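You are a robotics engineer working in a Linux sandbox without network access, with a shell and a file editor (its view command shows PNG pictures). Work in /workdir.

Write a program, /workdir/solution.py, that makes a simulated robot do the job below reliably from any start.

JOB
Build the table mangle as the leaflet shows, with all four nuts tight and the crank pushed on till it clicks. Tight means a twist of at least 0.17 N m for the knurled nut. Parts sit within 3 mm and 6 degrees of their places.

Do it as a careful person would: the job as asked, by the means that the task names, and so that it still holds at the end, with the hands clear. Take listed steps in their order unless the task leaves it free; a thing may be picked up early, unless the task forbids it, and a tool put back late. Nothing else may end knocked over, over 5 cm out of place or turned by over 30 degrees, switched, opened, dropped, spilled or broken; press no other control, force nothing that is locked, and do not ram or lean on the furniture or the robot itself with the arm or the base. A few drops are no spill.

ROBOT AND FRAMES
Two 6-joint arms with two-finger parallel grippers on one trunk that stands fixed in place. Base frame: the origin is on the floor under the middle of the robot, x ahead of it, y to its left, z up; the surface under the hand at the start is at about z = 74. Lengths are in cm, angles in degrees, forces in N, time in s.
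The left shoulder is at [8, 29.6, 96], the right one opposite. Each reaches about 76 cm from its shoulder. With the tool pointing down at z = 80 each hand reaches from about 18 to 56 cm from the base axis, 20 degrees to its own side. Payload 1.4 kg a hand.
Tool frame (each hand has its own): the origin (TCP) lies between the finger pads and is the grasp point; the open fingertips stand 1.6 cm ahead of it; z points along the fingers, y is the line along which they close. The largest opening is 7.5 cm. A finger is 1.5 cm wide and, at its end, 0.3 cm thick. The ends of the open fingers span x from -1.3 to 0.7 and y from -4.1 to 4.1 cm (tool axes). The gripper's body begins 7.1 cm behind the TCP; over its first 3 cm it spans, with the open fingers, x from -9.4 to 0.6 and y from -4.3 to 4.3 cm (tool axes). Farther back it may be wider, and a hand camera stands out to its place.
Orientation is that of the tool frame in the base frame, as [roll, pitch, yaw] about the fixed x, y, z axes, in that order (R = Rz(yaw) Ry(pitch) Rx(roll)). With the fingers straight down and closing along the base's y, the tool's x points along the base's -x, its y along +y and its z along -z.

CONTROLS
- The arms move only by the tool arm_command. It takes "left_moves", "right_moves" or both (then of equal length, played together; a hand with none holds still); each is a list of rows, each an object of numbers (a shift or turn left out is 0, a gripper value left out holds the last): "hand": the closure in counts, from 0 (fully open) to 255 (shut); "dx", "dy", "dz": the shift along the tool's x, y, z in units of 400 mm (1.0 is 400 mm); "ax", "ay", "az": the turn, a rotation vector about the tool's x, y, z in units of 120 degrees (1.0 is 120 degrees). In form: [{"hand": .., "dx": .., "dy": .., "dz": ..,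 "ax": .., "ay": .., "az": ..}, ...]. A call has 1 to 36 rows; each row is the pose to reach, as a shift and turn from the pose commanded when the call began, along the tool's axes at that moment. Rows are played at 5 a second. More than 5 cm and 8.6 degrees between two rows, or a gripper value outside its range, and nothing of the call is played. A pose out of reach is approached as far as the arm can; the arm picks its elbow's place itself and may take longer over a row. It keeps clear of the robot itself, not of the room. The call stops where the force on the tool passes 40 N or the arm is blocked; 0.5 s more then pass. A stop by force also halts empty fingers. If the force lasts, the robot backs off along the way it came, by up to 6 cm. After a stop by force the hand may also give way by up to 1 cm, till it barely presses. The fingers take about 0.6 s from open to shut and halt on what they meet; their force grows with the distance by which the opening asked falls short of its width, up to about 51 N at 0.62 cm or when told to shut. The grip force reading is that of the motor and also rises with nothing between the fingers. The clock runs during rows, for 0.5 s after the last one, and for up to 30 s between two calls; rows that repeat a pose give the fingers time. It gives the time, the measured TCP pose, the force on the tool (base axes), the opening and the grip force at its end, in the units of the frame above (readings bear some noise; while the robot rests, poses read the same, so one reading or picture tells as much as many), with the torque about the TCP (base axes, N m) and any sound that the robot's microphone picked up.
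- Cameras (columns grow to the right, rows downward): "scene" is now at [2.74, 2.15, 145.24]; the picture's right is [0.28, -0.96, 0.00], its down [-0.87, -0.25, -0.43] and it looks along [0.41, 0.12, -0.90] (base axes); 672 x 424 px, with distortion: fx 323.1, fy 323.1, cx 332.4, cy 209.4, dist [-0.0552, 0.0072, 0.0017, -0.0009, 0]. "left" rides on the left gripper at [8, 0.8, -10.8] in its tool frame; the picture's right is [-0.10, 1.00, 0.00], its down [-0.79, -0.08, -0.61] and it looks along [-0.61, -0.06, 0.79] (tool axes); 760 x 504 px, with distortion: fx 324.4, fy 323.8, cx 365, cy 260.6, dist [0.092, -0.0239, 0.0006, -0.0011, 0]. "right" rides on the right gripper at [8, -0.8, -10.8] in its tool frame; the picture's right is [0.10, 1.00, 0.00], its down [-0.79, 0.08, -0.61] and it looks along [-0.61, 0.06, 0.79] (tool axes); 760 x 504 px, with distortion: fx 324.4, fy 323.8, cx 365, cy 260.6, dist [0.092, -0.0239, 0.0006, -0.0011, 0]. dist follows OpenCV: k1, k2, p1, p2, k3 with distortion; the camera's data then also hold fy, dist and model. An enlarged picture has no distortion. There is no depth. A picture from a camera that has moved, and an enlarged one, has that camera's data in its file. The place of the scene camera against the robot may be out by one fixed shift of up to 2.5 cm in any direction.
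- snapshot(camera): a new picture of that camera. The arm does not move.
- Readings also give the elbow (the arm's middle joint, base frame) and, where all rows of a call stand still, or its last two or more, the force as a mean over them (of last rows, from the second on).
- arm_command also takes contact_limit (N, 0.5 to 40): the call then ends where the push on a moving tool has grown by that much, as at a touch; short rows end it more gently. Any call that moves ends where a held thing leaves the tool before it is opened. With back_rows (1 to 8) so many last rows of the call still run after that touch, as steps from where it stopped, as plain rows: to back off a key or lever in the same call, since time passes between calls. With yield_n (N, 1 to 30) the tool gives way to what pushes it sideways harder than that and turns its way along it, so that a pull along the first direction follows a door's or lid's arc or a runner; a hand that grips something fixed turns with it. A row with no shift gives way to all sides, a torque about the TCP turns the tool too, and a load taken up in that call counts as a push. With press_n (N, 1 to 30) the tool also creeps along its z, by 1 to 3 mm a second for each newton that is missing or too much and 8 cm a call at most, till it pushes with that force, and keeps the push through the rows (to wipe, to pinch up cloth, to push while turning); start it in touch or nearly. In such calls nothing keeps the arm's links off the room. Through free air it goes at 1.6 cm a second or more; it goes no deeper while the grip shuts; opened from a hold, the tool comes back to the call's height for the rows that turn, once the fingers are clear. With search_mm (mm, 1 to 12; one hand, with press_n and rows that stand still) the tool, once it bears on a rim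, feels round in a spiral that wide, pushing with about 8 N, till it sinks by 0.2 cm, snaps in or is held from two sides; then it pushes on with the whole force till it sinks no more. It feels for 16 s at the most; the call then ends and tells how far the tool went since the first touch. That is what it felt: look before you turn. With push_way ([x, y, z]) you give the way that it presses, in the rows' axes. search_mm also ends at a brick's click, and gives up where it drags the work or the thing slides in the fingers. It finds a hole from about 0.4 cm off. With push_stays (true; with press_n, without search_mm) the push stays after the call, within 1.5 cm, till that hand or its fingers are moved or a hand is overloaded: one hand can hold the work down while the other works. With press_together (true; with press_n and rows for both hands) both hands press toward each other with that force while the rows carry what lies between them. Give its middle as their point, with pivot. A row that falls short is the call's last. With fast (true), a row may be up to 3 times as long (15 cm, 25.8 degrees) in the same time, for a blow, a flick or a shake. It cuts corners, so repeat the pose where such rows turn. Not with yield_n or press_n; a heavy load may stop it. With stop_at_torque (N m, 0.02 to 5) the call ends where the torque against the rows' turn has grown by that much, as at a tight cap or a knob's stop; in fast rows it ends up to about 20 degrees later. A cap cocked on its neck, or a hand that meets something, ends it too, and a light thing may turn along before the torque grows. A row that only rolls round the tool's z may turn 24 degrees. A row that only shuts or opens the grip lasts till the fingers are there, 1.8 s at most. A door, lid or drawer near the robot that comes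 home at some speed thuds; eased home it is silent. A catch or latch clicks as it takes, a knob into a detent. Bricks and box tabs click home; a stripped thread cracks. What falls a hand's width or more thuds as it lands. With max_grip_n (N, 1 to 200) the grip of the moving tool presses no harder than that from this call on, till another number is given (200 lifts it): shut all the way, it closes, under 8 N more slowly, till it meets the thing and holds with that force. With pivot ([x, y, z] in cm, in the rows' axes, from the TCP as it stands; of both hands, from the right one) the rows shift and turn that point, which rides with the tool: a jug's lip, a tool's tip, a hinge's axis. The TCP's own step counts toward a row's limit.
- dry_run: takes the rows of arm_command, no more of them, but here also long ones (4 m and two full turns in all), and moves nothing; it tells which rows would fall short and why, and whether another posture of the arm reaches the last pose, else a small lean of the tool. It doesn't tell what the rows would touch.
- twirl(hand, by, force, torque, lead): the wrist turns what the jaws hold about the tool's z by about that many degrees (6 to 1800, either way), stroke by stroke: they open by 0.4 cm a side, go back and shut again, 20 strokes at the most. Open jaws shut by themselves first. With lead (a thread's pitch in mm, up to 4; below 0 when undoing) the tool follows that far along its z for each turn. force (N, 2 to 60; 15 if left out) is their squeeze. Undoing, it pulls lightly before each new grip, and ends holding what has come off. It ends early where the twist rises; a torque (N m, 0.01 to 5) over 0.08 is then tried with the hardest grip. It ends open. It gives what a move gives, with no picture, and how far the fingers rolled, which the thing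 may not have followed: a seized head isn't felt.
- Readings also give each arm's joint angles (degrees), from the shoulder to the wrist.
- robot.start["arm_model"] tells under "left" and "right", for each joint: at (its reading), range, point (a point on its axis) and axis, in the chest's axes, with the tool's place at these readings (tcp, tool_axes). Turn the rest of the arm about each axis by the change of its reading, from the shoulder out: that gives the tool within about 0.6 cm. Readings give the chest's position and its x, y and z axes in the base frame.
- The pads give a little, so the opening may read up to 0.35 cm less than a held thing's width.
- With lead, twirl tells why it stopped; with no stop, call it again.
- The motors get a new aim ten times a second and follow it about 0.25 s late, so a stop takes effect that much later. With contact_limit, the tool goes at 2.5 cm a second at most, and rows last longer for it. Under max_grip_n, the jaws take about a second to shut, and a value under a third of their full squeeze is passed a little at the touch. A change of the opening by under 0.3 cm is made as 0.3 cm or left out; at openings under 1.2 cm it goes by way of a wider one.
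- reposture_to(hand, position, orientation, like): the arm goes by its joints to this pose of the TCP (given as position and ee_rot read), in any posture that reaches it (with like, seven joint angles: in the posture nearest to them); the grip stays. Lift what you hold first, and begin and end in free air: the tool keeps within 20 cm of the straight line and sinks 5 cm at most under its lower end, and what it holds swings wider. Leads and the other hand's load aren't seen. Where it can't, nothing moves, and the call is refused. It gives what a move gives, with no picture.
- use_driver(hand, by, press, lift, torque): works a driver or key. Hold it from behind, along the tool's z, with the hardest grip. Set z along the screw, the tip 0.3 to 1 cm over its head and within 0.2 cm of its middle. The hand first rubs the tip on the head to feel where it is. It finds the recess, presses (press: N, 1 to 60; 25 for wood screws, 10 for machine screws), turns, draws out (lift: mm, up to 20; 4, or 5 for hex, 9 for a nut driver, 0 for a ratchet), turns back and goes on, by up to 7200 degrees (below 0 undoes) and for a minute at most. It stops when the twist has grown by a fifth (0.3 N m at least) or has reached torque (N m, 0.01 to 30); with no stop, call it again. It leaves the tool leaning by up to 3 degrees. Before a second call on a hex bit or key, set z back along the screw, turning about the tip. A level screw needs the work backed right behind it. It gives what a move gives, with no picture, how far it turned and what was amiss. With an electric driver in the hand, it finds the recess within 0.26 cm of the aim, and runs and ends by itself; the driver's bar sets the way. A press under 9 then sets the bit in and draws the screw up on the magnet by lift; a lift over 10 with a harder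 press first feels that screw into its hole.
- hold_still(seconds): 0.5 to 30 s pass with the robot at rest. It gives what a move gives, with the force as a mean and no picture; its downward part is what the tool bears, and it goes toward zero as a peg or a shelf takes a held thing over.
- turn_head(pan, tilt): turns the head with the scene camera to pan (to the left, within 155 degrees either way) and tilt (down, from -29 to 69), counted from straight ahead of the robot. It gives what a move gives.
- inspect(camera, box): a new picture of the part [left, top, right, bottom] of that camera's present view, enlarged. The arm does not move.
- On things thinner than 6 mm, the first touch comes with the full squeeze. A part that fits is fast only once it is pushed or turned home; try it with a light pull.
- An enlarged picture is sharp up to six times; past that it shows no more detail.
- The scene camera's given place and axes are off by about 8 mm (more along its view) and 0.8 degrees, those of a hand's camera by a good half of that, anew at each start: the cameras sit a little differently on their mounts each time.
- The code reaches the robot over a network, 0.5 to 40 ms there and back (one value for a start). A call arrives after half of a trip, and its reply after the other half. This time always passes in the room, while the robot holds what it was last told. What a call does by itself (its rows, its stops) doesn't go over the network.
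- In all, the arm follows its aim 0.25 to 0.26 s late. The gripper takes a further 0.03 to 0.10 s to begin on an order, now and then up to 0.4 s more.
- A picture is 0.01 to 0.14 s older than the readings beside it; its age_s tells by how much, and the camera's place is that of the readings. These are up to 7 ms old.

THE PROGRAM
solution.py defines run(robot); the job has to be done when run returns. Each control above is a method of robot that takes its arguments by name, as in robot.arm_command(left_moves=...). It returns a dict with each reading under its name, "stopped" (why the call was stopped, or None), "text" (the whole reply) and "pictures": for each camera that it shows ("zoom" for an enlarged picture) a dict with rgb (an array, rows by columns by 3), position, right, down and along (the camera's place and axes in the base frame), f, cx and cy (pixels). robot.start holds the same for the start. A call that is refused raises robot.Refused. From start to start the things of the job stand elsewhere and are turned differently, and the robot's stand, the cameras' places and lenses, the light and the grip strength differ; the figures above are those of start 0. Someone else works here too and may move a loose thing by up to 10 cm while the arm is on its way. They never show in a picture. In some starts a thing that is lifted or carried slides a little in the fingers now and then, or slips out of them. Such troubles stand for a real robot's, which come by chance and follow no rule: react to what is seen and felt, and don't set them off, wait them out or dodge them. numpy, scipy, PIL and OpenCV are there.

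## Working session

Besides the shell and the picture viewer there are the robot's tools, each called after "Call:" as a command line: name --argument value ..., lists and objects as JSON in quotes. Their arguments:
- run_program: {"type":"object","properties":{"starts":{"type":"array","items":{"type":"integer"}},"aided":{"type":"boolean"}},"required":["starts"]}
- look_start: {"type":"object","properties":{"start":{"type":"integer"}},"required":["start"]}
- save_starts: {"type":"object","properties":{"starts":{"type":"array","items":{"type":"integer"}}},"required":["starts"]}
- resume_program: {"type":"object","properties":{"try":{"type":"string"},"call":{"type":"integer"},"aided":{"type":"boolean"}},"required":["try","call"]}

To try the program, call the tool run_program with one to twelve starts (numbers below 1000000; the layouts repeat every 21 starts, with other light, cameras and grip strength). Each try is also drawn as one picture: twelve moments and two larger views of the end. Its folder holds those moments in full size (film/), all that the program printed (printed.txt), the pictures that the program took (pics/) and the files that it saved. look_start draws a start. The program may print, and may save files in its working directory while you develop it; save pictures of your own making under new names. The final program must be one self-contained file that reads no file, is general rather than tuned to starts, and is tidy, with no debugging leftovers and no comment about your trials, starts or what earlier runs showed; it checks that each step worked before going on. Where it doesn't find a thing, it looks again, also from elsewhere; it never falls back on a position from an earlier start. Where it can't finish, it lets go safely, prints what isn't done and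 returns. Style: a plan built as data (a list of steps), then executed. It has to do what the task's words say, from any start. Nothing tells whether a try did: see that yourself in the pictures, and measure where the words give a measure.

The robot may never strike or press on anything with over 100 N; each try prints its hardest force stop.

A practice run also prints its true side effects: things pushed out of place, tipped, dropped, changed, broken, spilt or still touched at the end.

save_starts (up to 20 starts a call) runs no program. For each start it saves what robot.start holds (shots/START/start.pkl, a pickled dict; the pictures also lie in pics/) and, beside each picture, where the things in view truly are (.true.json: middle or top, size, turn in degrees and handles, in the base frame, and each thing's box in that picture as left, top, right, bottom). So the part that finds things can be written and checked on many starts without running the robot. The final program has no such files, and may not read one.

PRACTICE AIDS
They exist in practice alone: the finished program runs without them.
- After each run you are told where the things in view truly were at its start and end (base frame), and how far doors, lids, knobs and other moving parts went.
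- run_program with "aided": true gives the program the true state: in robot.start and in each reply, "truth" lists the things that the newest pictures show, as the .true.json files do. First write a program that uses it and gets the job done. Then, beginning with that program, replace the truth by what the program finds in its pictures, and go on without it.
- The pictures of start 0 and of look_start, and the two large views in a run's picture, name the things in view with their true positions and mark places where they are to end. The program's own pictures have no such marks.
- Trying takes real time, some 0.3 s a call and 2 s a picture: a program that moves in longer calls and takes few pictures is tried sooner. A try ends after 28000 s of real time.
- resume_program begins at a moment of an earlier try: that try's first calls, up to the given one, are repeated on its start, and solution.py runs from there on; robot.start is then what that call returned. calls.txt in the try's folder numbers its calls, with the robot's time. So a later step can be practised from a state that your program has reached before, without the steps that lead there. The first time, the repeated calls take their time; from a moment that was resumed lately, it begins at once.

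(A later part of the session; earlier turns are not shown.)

```bash
cd /workdir/dev; cat arm.py parts.py devtools.py e4.py
```

```text
from space import *
from functools import lru_cache
from scipy.optimize import least_squares

# ---------------------------------------------------------------- driving an arm

JOINT_PACE = np.array([1.5, 1.5, 1.5, 2.5, 3., 5.])
JOINT_SPREAD = np.array([12., 18, 20, 25, 20, 30])
# Spreads of the arm's errors: joint offsets, sag of four joints, shift and turn of the tool, shift of the base.
ERROR_MEAN = np.r_[[0.] * 6, 0.3, 0.8, 0.5, 0, 0.1, 0, -0.3, 0, -0.3, 0, 0, 0, 0]
ERROR_SPREAD = np.r_[[0.7] * 3, [2.] * 3, [0.5] * 4, [0.15] * 3, 0.25, 0.25, 0.7, [0.35] * 3]


class Trouble(Exception):
    """Something did not work out; the step may be tried again."""


class NoGrip(Trouble):
    """A thing lies where no hand can take it."""


def reading_pose(reply, side):
    R = Rotation.from_euler('xyz', reply[side + '_ee_rot'], degrees=True).as_matrix()
    return pose(R, reply[side + '_position'])


@lru_cache(None)
def _hand(tenths):
    solids = fingers(tenths / 10)
    whole = Shape(solids, spacing=0.12)
    sharp = (whole.points[:, 2] > -5) & (whole.points[:, [0, 2]].max(1) > -3)
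    rest = [s for s in solids if s.tag != 'finger'] + [box(-10, -7.3, -1.5, 1.5, -11.5, -8.6),
                                                       box(-2, 7, -0.9, 0.9, -12.6, -11.2),
                                                       box(6.8, 9.2, -1.8, 1.8, -12, -9.6)]
    return (Shape(solids, layout=tuple(a[sharp] for a in whole.layout)),
            skin([s for s in solids if s.tag == 'finger'], 0.6), skin(rest, 1.4))


def hand(opening):
    """The hand's shape, and points on its fingers and on the rest of it."""
    return _hand(int(round(opening * 10)))


class Arm:
    """One arm with its camera. Poses are true ones: the readings corrected by the arm's fitted errors."""

    def __init__(self, robot, side):
        self.robot, self.side, self.reply = robot, side, robot.start
        self.commanded = self.measured = reading_pose(self.reply, side)
        self.camera = robot.start['pictures'][side]
        self.given_mount = self.mount = inv(self.measured) @ View(self.camera).T
        self.errors, self.sag = ERROR_MEAN, np.zeros(6)
        self.held = self.grip = self.width = self.in_hand = self.other = self.tint = None
        self.rng = np.random.default_rng(0)

    def __getitem__(self, name):
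        return self.reply[f'{self.side}_{name}']

    @property
    def q(self):
        return solve_joints(self.side, self.measured)[0]

    @property
    def T(self):
        return self.pose(self.q)

    @property
    def aim(self):
        """Where the tool has been told to be."""
        return self.pose(solve_joints(self.side, self.commanded)[0])

    @property
    def opening(self):
        return min(FULL_OPENING, max(0., self['width']))

    def slack(self, q, errors):
        """How far the joints truly stand from their readings."""
        fore, wrist = np.radians(q[..., 1] + q[..., 2]), np.radians(q[..., 1:4].sum(-1))
        hand_out, swing = np.sin(wrist) * np.sin(np.radians(q[..., 4])), np.cos(wrist) * np.cos(np.radians(q[..., 4]))
        none = 0 * fore
        loads = np.stack([none, np.sin(np.radians(q[..., 1])), np.sin(fore), hand_out, swing, none], -1)
        return errors[:6] + loads * np.r_[0, errors[6:10], 0]

    def pose(self, q, errors=None):
        e = self.errors if errors is None else errors
        return shift(*e[16:]) @ chain(self.side, q + self.slack(q, e))[0] @ twist(np.r_[e[10:13], np.radians(e[13:16])])

    def joints(self, T):
        """The readings that put the tool at these poses, and the room left to the limits."""
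        e = self.errors
        true, room = solve_joints(self.side, shift(*-e[16:]) @ T @ inv(twist(np.r_[e[10:13], np.radians(e[13:16])])))
        q = true - self.slack(true - self.slack(true, e), e)
        bend = np.radians(q[..., 2]) - math.atan2(6, 24.5)
        stretch = np.where(true[..., 2] > 13.8, np.degrees(bend) / 2.5, room)
        return q, np.minimum(np.minimum(q - RANGES[:, 0], RANGES[:, 1] - q).min(-1), stretch)

    def free(self, q, relief, opening, margin=0., load=None, shy=True):
        """Whether the arm, with a load given by points in the tool's frame, is clear at these joint angles."""
        T, balls = self.pose(q), chain(self.side, q)[1]
        _, finger_points, body_points = hand(opening)
        ok = (relief.clear(apply(T, finger_points), 0.1 + margin) & relief.clear(balls, 4.5 + min(margin, 1.)) &
              relief.clear(apply(T, body_points), 0.8 + margin, 0.3 + margin) &
              (np.minimum(q - RANGES[:, 0], RANGES[:, 1] - q).min(-1) > 1.5))
        if load is not None:
            ok &= relief.clear(apply(T, load), max(0.2, margin), margin)
        if shy:
            mine = np.concatenate([balls, apply(T, HAND_BALLS)], -2)
            ok &= np.linalg.norm(mine[..., None, :] - self.other.balls(), axis=-1).min((-1, -2)) > 11
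        return ok

    def balls(self):
        T, balls = chain(self.side, self.q)
        return np.vstack([balls, apply(T, HAND_BALLS)])

    def bulk(self):
        """The arm and its hand as things that may be in a camera's way."""
        T, balls = chain(self.side, self.q)
        joints = [foot(self.side), balls[0], balls[1], balls[2], apply(T, (-4.4, 0, -7))]
        links = [tube(a - 4 * unit(b - a), b + 4 * unit(b - a) * (r > 4.5), r)
                 for a, b, r in zip(joints, joints[1:], (5.5, 7, 4.5, 4.5))]
        return [(Shape(links), np.eye(4), 0.), (hand(self.opening)[0], self.T, 0.3)]

    def take_reply(self, reply):
        for arm in (self, self.other):
            arm.reply, arm.measured = reply, reading_pose(reply, arm.side)
        return reply

    def play(self, commands, closure=None, **options):
        """Plays commanded poses as rows. Returns why the arm stopped, or None."""
        while len(commands):
            steps = untwist(inv(self.commanded) @ commands[:36])
            steps = np.c_[steps[:, :3] / 40, np.degrees(steps[:, 3:]) / 120]
            n = int(np.argmax(np.r_[np.maximum(np.abs(steps[:, :3]).max(1), np.linalg.norm(steps[:, 3:], axis=1)), 2] > 1))
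            rows = [dict(zip(('dx', 'dy', 'dz', 'ax', 'ay', 'az'), map(float, step))) for step in steps[:n]]
            if closure is not None:
                rows[0]['hand'] = closure
            stopped = self.take_reply(self.robot.arm_command(**{self.side + '_moves': rows}, **options))['stopped']
            self.commanded, commands = (self.measured, []) if stopped else (commands[n - 1], commands[n:])
            if stopped:
                return stopped
        return None

    def settle(self):
        """After a move through free air, a command that the arm did not follow has been cut short by the robot."""
        distance, angle = gap(self.commanded, self.measured)
        if distance > 0.5 or angle > 2:
            self.commanded = self.measured
        self.sag = np.zeros(6)
        self.learn_sag()

    def glide(self, goals, step=1.5, **options):
        """Straight lines through some poses. Returns why the arm stopped, or None."""
        stops = [self.aim] + list(np.reshape(goals, (-1, 4, 4)))
        q, room = self.joints(np.concatenate([between(a, b, step, 3 * step if step < 2 else 6) for a, b in zip(stops, stops[1:])]))
        if room.min() < 0:
            raise Trouble('a straight move leaves the reach of the arm')
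        return self.play(chain(self.side, q)[0], **options)

    def move(self, goals, step=1.5, **options):
        stopped = self.glide(goals, step, **options)
        if stopped:
            raise Trouble(f'the {self.side} arm was stopped: {stopped}')

    def reach(self, T, step=1., touching=False, **options):
        """A short straight move that allows for the arm's sag."""
        self.move([T @ inv(twist(self.sag))] * 2, step, **options)
        if not touching:
            self.learn_sag()

    def learn_sag(self):
        excess = untwist(inv(self.aim) @ self.T) - self.sag
        size = np.linalg.norm(excess[:3]) + 15 * np.linalg.norm(excess[3:])
        self.sag = self.sag + excess * size ** 2 / (size ** 2 + 0.3 ** 2)

    def travel(self, T, relief, opening=None):
        """Goes to a pose round everything on the table."""
        goal, room = self.joints(T)
        start = solve_joints(self.side, self.commanded)[0]
        load = None if self.held is None else apply(self.in_hand, self.held.kind.skin)
        width = self.opening if opening is None else max(opening, self.opening)
        ends = np.array([start, goal])
        for margin in (2., 1.2, 0.6, 0.3, 0.):
            if room > 0 and self.free(ends, relief, width, margin, load)[int(not margin):].all():
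                route = find_route(start, goal, lambda q: self.free(q, relief, width, margin, load),
                                   JOINT_PACE, JOINT_SPREAD, self.rng, 150)
                if route:
                    break
        else:
            raise Trouble(f'no free way for the {self.side} arm')
        step, commands = 3.5 if self.held is None else 2.2, []
        for a, b in zip(route, route[1:]):
            fine = chain(self.side, line_of(a, b, 1.))[0]
            steps = np.array([gap(p, q) for p, q in zip(fine, fine[1:])]) / (step, 7.)
            n = max(1, math.ceil(steps.max() * len(steps)))
            commands += list(chain(self.side, np.linspace(a, b, n + 1)[list(range(1, n + 1)) + [n]])[0])
        stopped = self.play(np.array(commands), None if opening is None else closure_for(opening))
        if stopped:
            raise Trouble(f'the {self.side} arm was stopped: {stopped}')
        self.settle()

    def open(self, opening):
        self.play(np.array([self.commanded] * 2), closure_for(opening))

    def close(self, force):
        self.play(np.array([self.commanded] * 4), 255, max_grip_n=force)

    def look(self, points=None, spare=1., area=None):
        """An enlarged picture that shows some points or an area of the camera's picture, or else all of it."""
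        if points is not None:
            area = picture_box(self.camera, apply(inv(self.T @ self.mount), points), spare)
        area = area or [0, 0, *self.camera['rgb'].shape[1::-1]]
        picture = self.robot.inspect(camera=self.side, box=area)['pictures']['zoom']
        view = View(picture)
        self.measured = view.T @ inv(self.given_mount)
        view.q, view.tool = self.q, self.T
        view.T, view.cover = view.tool @ self.mount, [(hand(self.opening)[0], view.tool, 0.12), (ROBOT_BODY, np.eye(4), 0.2)]
        return view

    def find_mount(self):
        """Fits the camera's place on the hand to the outlines of the fingers."""
        sights = []
        for opening in (2.5, FULL_OPENING):
            self.open(opening)
            view = self.look(area=[130, 150, 600, 462])
            view.T = self.given_mount
            sights.append((view, hand(self.opening)[0]))
        hold = stiffness((0.25, 0.25, 0.5), 0.3, self.given_mount)
        view, shape = sights[-1]
        starts = [shift(*self.given_mount[:3, :3] @ (a, b, 0)) for a in (-0.4, 0, 0.4) for b in (-0.4, 0, 0.4)]
        fits = [fit_pose([view], shape, T, (0.6, 0.4, 0.2), (np.eye(4), hold))[0] for T in starts]
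        T = max(fits, key=lambda T: edge_score([view], shape, T, 0.04)[0])
        for reach in (0.2, 0.1, 0.06):
            traces = [Trace(view, shape, T, reach, most=900) for view, shape in sights]
            for _ in range(4):
                information, pull = hold.copy(), hold @ untwist(inv(T))
                for t in traces:
                    H, g = t.equations(inv(t.view.T) @ T, max(1., 0.3 * reach * t.scale), t.contour)
                    information, pull = information + H, pull + g
                T = T @ twist(np.linalg.solve(information, pull))
        self.mount = inv(T) @ self.given_mount


HAND_BALLS = np.array([[0., 0, -1], [-6, 0, -6], [-1, 0, -6], [6.5, 0, -11]])


def closure_for(opening):
    return int(round(255 * (1 - min(opening, FULL_OPENING) / FULL_OPENING)))


def picture_box(camera, Y, spare):
    """The part of a camera's picture that shows points given in its frame, with some centimetres to spare."""
    Y = Y[Y[:, 2] > 1] if (Y[:, 2] > 1).any() else np.array([[0., 0, 1]])
    size = np.array(camera['rgb'].shape[1::-1], float)
    xy = (Y[:, :2] / Y[:, 2:]).clip(-1.3, 1.3)
    r2 = (xy ** 2).sum(1, keepdims=True)
    uv = xy * (1 + r2 * (camera['dist'][0] + r2 * camera['dist'][1])) * camera['f'] + (camera['cx'], camera['cy'])
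    border = spare * camera['f'] / Y[:, 2:]
    lo, hi = (uv - border).min(0).clip(0, size), (uv + border).max(0).clip(0, size)
    half = size / 2 * np.clip(((hi - lo) / size).max(), 1 / 6, 1)
    middle = ((lo + hi) / 2).clip(half, size - half)
    return [int(v) for v in np.round(np.r_[middle - half, middle + half])]


def fit_errors(arms, sightings):
    """Fits the arms' errors to sightings, and returns the shift and turn of the map that goes with them.

    A sighting is (arm, joint angles, pose of the tool on the map, root of its information)."""
    n = len(ERROR_SPREAD)
    groups = [(k, arm, *map(np.array, list(zip(*own))[1:]))
              for k, arm in enumerate(arms) for own in [[s for s in sightings if s[0] is arm]] if own]

    def correction(x):
        return shift(40 + x[-3], x[-2]) @ turn_z(x[-1]) @ shift(-40)

    def misfits(x):
        out = [(x[:2 * n] - np.tile(ERROR_MEAN, 2)) / np.tile(ERROR_SPREAD, 2), x[2 * n:] / (3, 3, 1)]
        for k, arm, q, seen, roots in groups:
            e = (roots @ untwist(inv(correction(x) @ seen) @ arm.pose(q, x[k * n:k * n + n]))[..., None])[..., 0]
            out.append((e / (1 + (e ** 2).mean(1, keepdims=True) / 4) ** 0.35).ravel())
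        return np.concatenate(out)

    x = least_squares(misfits, np.r_[arms[0].errors, arms[1].errors, 0, 0, 0], x_scale='jac', max_nfev=40).x
    arms[0].errors, arms[1].errors = x[:n], x[n:2 * n]
    return correction(x)
from kin import *

# ---------------------------------------------------------------- the parts

TABLE = 74.
CHEEK, STUD, BOARD_PEG = 12.6, 2.92, 7.05
BASE_TOP, SLOT_FLOOR, BRACKET_TOP, POST_TOP, SPACER_TOP, STUD_TOP = 1.38, 5.64, 8.4, 16.27, 19.4, 21.47
HALF_TURN = [np.eye(4), turn_z(180)]


def frame_shape():
    solids = [prism(rounded(15, 7.46, 1.95), 2, 0.36, BASE_TOP, 'base')]
    for sx in (1, -1):
        x = sx * CHEEK
        solids.append(prism([(-6.2, BASE_TOP), (6.2, BASE_TOP), (4, SLOT_FLOOR), (-4, SLOT_FLOOR)], 0, x - 0.95, x + 0.95))
        for sy in (1, -1):
            post = [(0.88, SLOT_FLOOR), (4, SLOT_FLOOR), (4, 15.87), (3.72, POST_TOP), (1.08, POST_TOP), (0.88, 15.94)]
            bracket = [(4, 3.56), (9.45, 7.65), (9.45, BRACKET_TOP), (4, BRACKET_TOP)]
            solids.append(prism(np.array(post) * (sy, 1), 0, x - 0.95, x + 0.95))
            solids.append(prism(np.array(bracket) * (sy, 1), 0, x - 0.76, x + 0.76))
            solids += rod(2, (x, sy * STUD), 0.65, POST_TOP, SPACER_TOP, 'spacer')
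            solids += rod(2, (x, sy * STUD), 0.285, SPACER_TOP, STUD_TOP, 'stud', (0, 0.1))
            solids += rod(2, (x, sy * BOARD_PEG), 0.375, BRACKET_TOP, 9.94, 'peg', (0, 0.14))
    return Shape(solids, spacing=0.2)


def bearing_solids(back, face):
    """Block with two flanges and a round seat in one face."""
    r, depth = 0.83, 0.37
    ys = np.linspace(-1, 1, 7) * math.sqrt(r * r - (r - depth) ** 2)
    zs = np.r_[face, face - np.sign(face - back) * (np.sqrt(r * r - ys ** 2) - r + depth), face]
    solids = []
    for x0, x1, half in ((-1.1, 1.1, 0.82), (1.1, 1.5, 1.4), (-1.5, -1.1, 1.4)):
        y = np.r_[-half, ys, half]
        solids += [prism([(y[i], back), (y[i + 1], back), (y[i + 1], zs[i + 1]), (y[i], zs[i])], 0, x0, x1)
                   for i in range(8)]
    return solids


def roller_shape(long_end):
    solids = rod(0, (0, 0), 2.5, -10.8, 10.8, 'body', (0.2, 0.2)) + rod(0, (0, 0), 0.8, -10.8, -14.4, 'shaft', (0, 0.12))
    if long_end:
        solids += rod(0, (0, 0), 0.8, 10.8, 15.1, 'shaft') + rod(0, (0, 0), 0.6, 15.1, 17.2, 'shaft', (0, 0.12))
    else:
        solids += rod(0, (0, 0), 0.8, 10.8, 14.4, 'shaft', (0, 0.12))
    return Shape(solids, [ring(circle(1.7), 0, s * 10.8) for s in (1, -1)], spacing=0.2)


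def rail_shape():
    x = np.linspace(-11.4, 11.4, 17)
    arch = np.r_[np.c_[x, 3.8 - 2.93 * (x / 11.4) ** 2], [(11.4, 0), (-11.4, 0)]]
    solids = [box(s * 11.4, s * 13.8, -4.1, 4.1, 0, 0.72, 'plate') for s in (1, -1)] + [prism(arch, 1, -0.72, 0.72)]
    holes = [ring(circle(0.36, (a * CHEEK, b * STUD)), 2, 0.72) for a in (1, -1) for b in (1, -1)]
    return Shape(solids, holes, spacing=0.15)


def pan_shape():
    wall = Solid(section(rounded(9.8, 2.55, 0.75), 2, 0), section(rounded(10, 2.75, 0.75), 2, 2))
    return Shape([wall], [ring(rounded(9.8, 2.55, 0.55), 2, 2)], spacing=0.15)


def nut_shape():
    solids = rod(2, (0, 0), 0.71, 0, 0.55) + rod(2, (0, 0), 1.17, 0.55, 1.6, bevel=(0.05, 0.1))
    return Shape(solids, [ring(circle(0.33), 2, z) for z in (0, 1.6)], spacing=0.06)


def board_shape():
    holes = [ring(circle(0.44, (s * CHEEK, 0)), 2, 1.2) for s in (1, -1)]
    return Shape([box(-13.8, 13.8, -2.4, 2.4, 0, 1.2)], holes, spacing=0.15)


def crank_shape():
    arm = [(0.79, -1), (0.79, -6.08), (0, -6.63), (-0.79, -6.08), (-0.79, -1)]
    handle = [(2.9, 0.75), (3.4, 1.12), (5., 1.05), (7.7, 1.27), (8.85, 1.27), (9.45, 0.75)]
    solids = rod(0, (0, 0), 1.28, 0, 2.92, bevel=(0.06, 0.06)) + [prism(arm, 0, 2.25, 2.89)]
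    solids += [cone(0, (0, -5.7), r0, r1, x0, x1, 'handle') for (x0, r0), (x1, r1) in zip(handle, handle[1:])]
    return Shape(solids, [ring(circle(0.74), 0, 0), ring(circle(1.28), 0, 2.12)], spacing=0.1)


def pinches(centres, closing, width, leans, depths=(0.65,), cost=0.):
    """Grips as (tool pose in the part's frame, width, cost). closing turns the tool about the centre."""
    return [(shift(*centre) @ closing @ tool(0, lean) @ shift(0.05, 0, -depth), width, cost + 0.3 * i + 0.4 * j)
            for i, centre in enumerate(centres) for lean in leans for j, depth in enumerate(depths)]


class Kind:
    """A sort of thing: its shape and paint, the turns that leave it unchanged, its grips and how it can lie."""

    def __init__(self, name, count, shape, paint, turns, grips=(), ups=((0, 0, 1),), spare=1.6, force=200):
        self.name, self.count, self.shape, self.paint, self.turns = name, count, shape, paint, np.array(turns)
        self.grips, self.widths, self.costs = (np.array([g[k] for g in grips]) for k in range(3))
        self.spare, self.force, self.small = spare, force, shape.radius < 4
        self.skin = skin(shape.solids, 0.9)
        self.rests = []
        for up in unit(ups):
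            T = pose(Rotation.align_vectors([(0, 0, 1)], [up])[0].as_matrix())
            centre = apply(T, shape.centre)
            self.rests.append(shift(-centre[0], -centre[1], -apply(T, shape.corners)[:, 2].min()) @ T)
        self.stands = [T for T in self.rests if np.abs(T[2, :3]).max() > 0.99]

    def yaws(self, rest, step):
        """Headings that all give a different look in one way of lying."""
        same = sum(abs((rest @ T @ inv(rest))[2, 2] - 1) < 1e-6 for T in self.turns)
        return np.linspace(0, 360 / same, math.ceil(360 / same / step), endpoint=False) if same < 8 else [0.]


ANY_LEAN, SOME_LEAN = range(-165, 181, 15), range(-30, 46, 5)
ABOUT_X, ABOUT_Z = [turn_x(a) for a in range(0, 360, 15)], [turn_z(a) for a in range(0, 360, 15)]
ALONG = [(x, 0) for x in (0, 2, -2, 4, -4)]
STRAIGHT, ACROSS = np.eye(4), turn_z(90)
BLOCK_UPS = [(0, 0, 1), (0, 1, 0), (1, 0, 0), (0, 0, -1)]

FRAME = Kind('frame', 1, frame_shape(), 'red', HALF_TURN,
             [g for s in (1, -1) for g in
              pinches([(CHEEK, s * 2.4, z) for z in (9, 12, 14.5)], ACROSS, 2., range(-80, 81, 10), (0.,)) +
              pinches([(CHEEK, s * 7, 6.8)], ACROSS, 1.6, range(-80, 81, 10), (0.3,)) +
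              pinches([(CHEEK, s * 2.43, z) for z in (9, 12, 14.5)], STRAIGHT, 3.1, range(-80, 81, 10), (0.2,), 0.5)],
             spare=1.2)
PAN = Kind('drip pan', 1, pan_shape(), 'white', HALF_TURN,
           pinches([(x, y, 1.2) for x, y in ALONG], STRAIGHT, 5.4, SOME_LEAN), spare=1.8, force=20)
WOOD = Kind('wooden bearing', 2, Shape(bearing_solids(0, 2.2), spacing=0.07), 'brown', HALF_TURN,
            pinches([(0, 0, 1.3), (0, 0, 0.9)], ACROSS, 3., ANY_LEAN, (0.65, 1.)) +
            pinches([(1.1, 0, 1.1)], STRAIGHT, 2.8, ANY_LEAN, (0.65, 1.), 1.), BLOCK_UPS)
BRASS = Kind('brass bearing', 2, Shape(bearing_solids(3, 0) + rod(2, (0, 0), 0.49, 3, 4.2, bevel=(0, 0.12)), spacing=0.07),
             'brass', HALF_TURN, pinches([(0, 0, 2.), (0, 0, 1.5)], ACROSS, 3., ANY_LEAN, (0.65, 1.)) +
             pinches([(1.1, 0, 1.6)], STRAIGHT, 2.8, ANY_LEAN, (0.65, 1.), 1.), BLOCK_UPS[:3])
DRIVE_ROLLER = Kind('drive roller', 1, roller_shape(True), 'black', ABOUT_X,
                    pinches([(x, 0, 0) for x in (0.3, 1.8, -1.2)], STRAIGHT, 5., SOME_LEAN, (0.,)))
TOP_ROLLER = Kind('top roller', 1, roller_shape(False), 'cream', ABOUT_X + [turn_z(180) @ T for T in ABOUT_X],
                  pinches([(x, 0, 0) for x in (0, 1.5, -1.5)], STRAIGHT, 5., SOME_LEAN, (0.,)))
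SPRING = Kind('spring', 2, Shape(rod(2, (0, 0), 0.88, 0, 2.6), [ring(circle(0.65), 2, z) for z in (0, 2.6)], spacing=0.06),
              'steel', ABOUT_Z + [shift(z=2.6) @ turn_x(180) @ T for T in ABOUT_Z],
              pinches([(0, 0, 1.7), (0, 0, 1.3)], STRAIGHT, 1.8, range(-90, 91, 15), (0.5, 0.9)), [(0, 0, 1), (1, 0, 0)])
RAIL = Kind('top rail', 1, rail_shape(), 'red', HALF_TURN,
            pinches([(x, y, 2.7) for x, y in ALONG], STRAIGHT, 1.45, SOME_LEAN))
NUT = Kind('knurled nut', 4, nut_shape(), 'brass', ABOUT_Z, pinches([(0, 0, 1.1)], STRAIGHT, 2.35, ANY_LEAN, (0.65, 1.)),
           [(0, 0, 1), (0.47, 0, 0.88), (1, 0, 0), (0, 0, -1)])
BOARD = Kind('feed board', 2, board_shape(), 'pine', HALF_TURN,
             pinches([(x, y, 0.75) for x, y in ALONG], STRAIGHT, 4.8, SOME_LEAN, (0.95, 1.25)))
CRANK = Kind('crank', 1, crank_shape(), 'black', [np.eye(4)],
             [g for a in (90, -90) for flip in HALF_TURN
              for g in pinches([(0.9, 0, 0)], turn_x(a) @ flip, 2.6, SOME_LEAN, (0.6,))], [(0, 1, 0), (0, -1, 0)])
PARTS = [FRAME, RAIL, DRIVE_ROLLER, TOP_ROLLER, BOARD, PAN, CRANK, BRASS, NUT, WOOD, SPRING]

PEG_BOARD = Kind('peg board', 1, Shape([box(-13, 13, -4.9, 4.9, 0, 0.9)]), 'oak', HALF_TURN)
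CRADLE = Kind('cradle', 1, Shape([box(-6.4, 6.4, -7.7, 7.7, 0, 0.9), box(-5.8, 5.8, -7, 7, 0.9, 1.2, drawn=False)]),
              'brown', HALF_TURN)
LEAFLET = Kind('leaflet', 1, Shape([prism([(0, 0), (15, 26.1), (15.1, 26.1), (20, 0)], 1, -21, 21)], spacing=0.5),
               'cream', [np.eye(4)])
FIXTURES = [LEAFLET, PEG_BOARD, CRADLE]


class Thing:
    """A thing in the room. A fitted part has a place in the frame's coordinates and moves with it."""

    def __init__(self, kind, T, score=0.):
        self.kind, self.shape, self.T, self.score, self.place = kind, kind.shape, T, score, None

    @property
    def centre(self):
        return apply(self.T, self.shape.centre)
from job import *
import pickle,time,os,traceback,io,json
np.set_printoptions(precision=2,suppress=True,linewidth=200)
UNITS=np.array([1,1,1,57.3,57.3,57.3])
DEV=dict(log=None,n=0,calls=0,t0=time.time(),robot=None)
def overlay(view,items):
    img=view.rgb.copy()
    for sh,T in items:
        t=Trace(view,sh,T,.1,(),700)
        for u,c in zip(t.uv,t.contour): cv2.circle(img,tuple(int(a) for a in np.round(u*16)),10,(0,255,0) if c else (0,255,255),-1,cv2.LINE_AA,4)
    return img
def trace(*a,view=None,items=()):
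    if DEV['log'] is None: DEV['log']=open('log.txt','w');os.makedirs('dbg',exist_ok=True)
    def f(x):
        if isinstance(x,(float,np.floating)): return '%.2f'%x
        if isinstance(x,tuple): return '('+' '.join(map(f,x))+')'
        if isinstance(x,np.ndarray) and x.ndim==1: return '['+' '.join('%.2f'%v for v in x)+']'
        return str(x)
    s='c%d %s'%(DEV['calls'],' '.join(map(f,a)))
    if view is not None:
        DEV['n']+=1;s+=' #%d'%DEV['n'];cv2.imwrite('dbg/%03d.jpg'%DEV['n'],overlay(view,items)[...,::-1],[1,85])
        pickle.dump(dict(call=getattr(view,'call',None),T=view.T,f=view.f,c=view.c,tool=getattr(view,'tool',None),width=getattr(view,'width',None),items=[T for _,T in items],text=s),open('dbg/%03d.pkl'%DEV['n'],'wb'))
    print(s,file=DEV['log'],flush=True)
class Counted:
    def __init__(s,r): s._r=r;s.start=r.start;s.Refused=r.Refused;s.truth={}
    def __getattr__(s,name):
        f=getattr(s._r,name)
        def g(**k):
            r=f(**k);DEV['calls']+=1;s.last=r
            if r.get('truth'): s.truth=r['truth']
            if r.get('stopped') or name in('twirl',) or any(w in r.get('text','') for w in('sound','click','thud','crack','heard')): trace('REPLY',name,{a:b for a,b in k.items() if 'moves' not in a},' | '.join(l for l in r['text'].split('\n') if not l.startswith(('left_','right_','chest','head','truth')))[:600])
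            return r
        return g
_look=Arm.look
def _look2(self,*a,**k):
    v=_look(self,*a,**k);v.call=DEV['calls'];v.width=self.opening;return v
Arm.look=_look2
NAMES={'mangle frame':FRAME,'coil spring':SPRING,'wide peg board':PEG_BOARD,**{k.name:k for k in PARTS}}
def from_truth(t):
    k=NAMES[t['name']];c=np.array(t['centre'])
    R=turn_z(t['yaw']-90) if 'roller' in k.name else turn_z(t['yaw'])
    return Thing(k,shift(*c)@R@shift(*-k.shape.centre))
class _P(pickle.Pickler):
    def persistent_id(s,o):
        if isinstance(o,Kind): return ('kind',o.name)
        if isinstance(o,Counted): return ('robot',0)
        if isinstance(o,Shape):
            for k in PARTS+FIXTURES:
                if k.shape is o: return ('shape',k.name)
        if isinstance(o,type) and o.__module__==Shop.__module__: return ('class',o.__name__)
        if isinstance(o,dict) and 'pictures' in o and 'text' in o: return ('reply',0)
def save_state(shop,tag):
    shop.left.take_reply(shop.robot.hold_still(seconds=0.5))
    with open('state_%s.pkl'%tag,'wb') as f:
        _P(f).dump((DEV['calls'],shop))
    trace('STATE',tag,'t=%.0f'%shop.left.reply['t'],'real=%.0f'%(time.time()-DEV['t0']))
def load_state(path,robot):
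    class U(pickle.Unpickler):
        def persistent_load(s,p):
            K={k.name:k for k in PARTS+FIXTURES}
            return {'kind':lambda:K[p[1]],'shape':lambda:K[p[1]].shape,'robot':lambda:robot,'class':lambda:globals()[p[1]],'reply':lambda:robot.start}[p[0]]()
    DEV['calls'],shop=U(open('/workdir/runs/'+path,'rb')).load();shop.__class__=Fitter;DEV['shop']=shop
    for a in shop.arms: a.measured=reading_pose(robot.start,a.side) if a.side+'_position' in robot.start else a.measured
    return shop
REC=[]
_play=Arm.play
def _play2(self,commands,*a,**k):
    r=_play(self,commands,*a,**k)
    REC.append((DEV['calls'],self.side,np.array(commands[-1]),self.measured,np.array(self['wrist_force']),np.array(self['torque']),self['width'],r))
    return r
Arm.play=_play2
def guarded(f):
    def run(robot):
        robot=Counted(robot)
        try: f(robot)
        except Exception: trace(traceback.format_exc())
        pickle.dump(REC,open('rec.pkl','wb'));trace('END real=%.0f'%(time.time()-DEV['t0']))
    return run
def dbg_view(run,n):
    import glob
    d=glob.glob('/workdir/runs/%03d_*'%run)[0];m=pickle.load(open(d+'/dbg/%03d.pkl'%n,'rb'))
    js=[(f,json.load(open(f))) for f in sorted(glob.glob(d+'/pics/*_zoom.json'))]
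    ref=cv2.imread(d+'/dbg/%03d.jpg'%n).astype(float)
    c=[(np.abs(cv2.imread(f[:-4]+'png')-ref).mean(),f,j) for f,j in js if abs(j['f']-m['f'])<.6 and abs(j['cx']-m['c'][0])<.6 and abs(j['cy']-m['c'][1])<.6]
    _,f,j=min(c,key=lambda x:x[0]);v=View(dict(j,rgb=cv2.imread(f[:-4]+'png')[...,::-1]),m['T'])
    v.tool,v.items,v.width,v.file=m['tool'],m['items'],m['width'],f
    if v.tool is not None: v.cover=[(hand(v.width)[0],v.tool,.12)]
    return v
def truth(robot,*names):
    r=robot.snapshot(camera='scene');t=r['truth'];F=[x for x in t if x['name']=='mangle frame'][0];c=np.array(F['centre'])-(0,0,10.7)
    yaw=F['yaw'] if 'shop' not in DEV or abs(wrap(F['yaw']-level(DEV['shop'].frame.T)[2]))<90 else F['yaw']+180
    for x in t:
        if any(n in x['name'] for n in names):
            p=apply(turn_z(-yaw),np.array(x['centre'])-c)
            if abs(p[1])<11 and abs(p[0])<26: trace('  TRUE',x['name'],p,wrap(x['yaw']-yaw),'tilt',x.get('tilt'),np.array(x.get('foot_top_z',[74,74]))-74)
def do_steps(shop,robot,steps):
    for i in steps:
        for a in range(6):
            try: r=shop.fit(PLAN[i]);break
            except Trouble as t:
                trace('TROUBLE',t)
                if any(a.held for a in shop.arms): raise
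        else: raise Trouble('gave up')
        if robot.truth: truth(robot,PLAN[i].kind.name)
        shop.result=r;save_state(shop,str(i))
from devtools import *
def compare(shop,robot):
    E=[]
    for t in robot.start['truth']:
        c=shop.of_kind(NAMES[t['name']]);e=min([t['centre']-x.centre for x in c]+[np.ones(3)*9],key=np.linalg.norm);E.append(e)
    trace('map errors',*['%.1f'%np.linalg.norm(e) for e in E],np.median(E,0))
@guarded
def run(robot):
    shop=Fitter(robot);L,R=shop.arms
    shop.map_table()
    for arm in shop.arms: arm.find_mount()
    shop.calibrate(L,9);shop.park(L);shop.calibrate(R,7);trace(L.errors);trace(R.errors)
    shop.survey();shop.sweep(PARTS);compare(shop,robot);save_state(shop,'map')
    DEV["shop"]=shop;do_steps(shop,robot,range(11))
```

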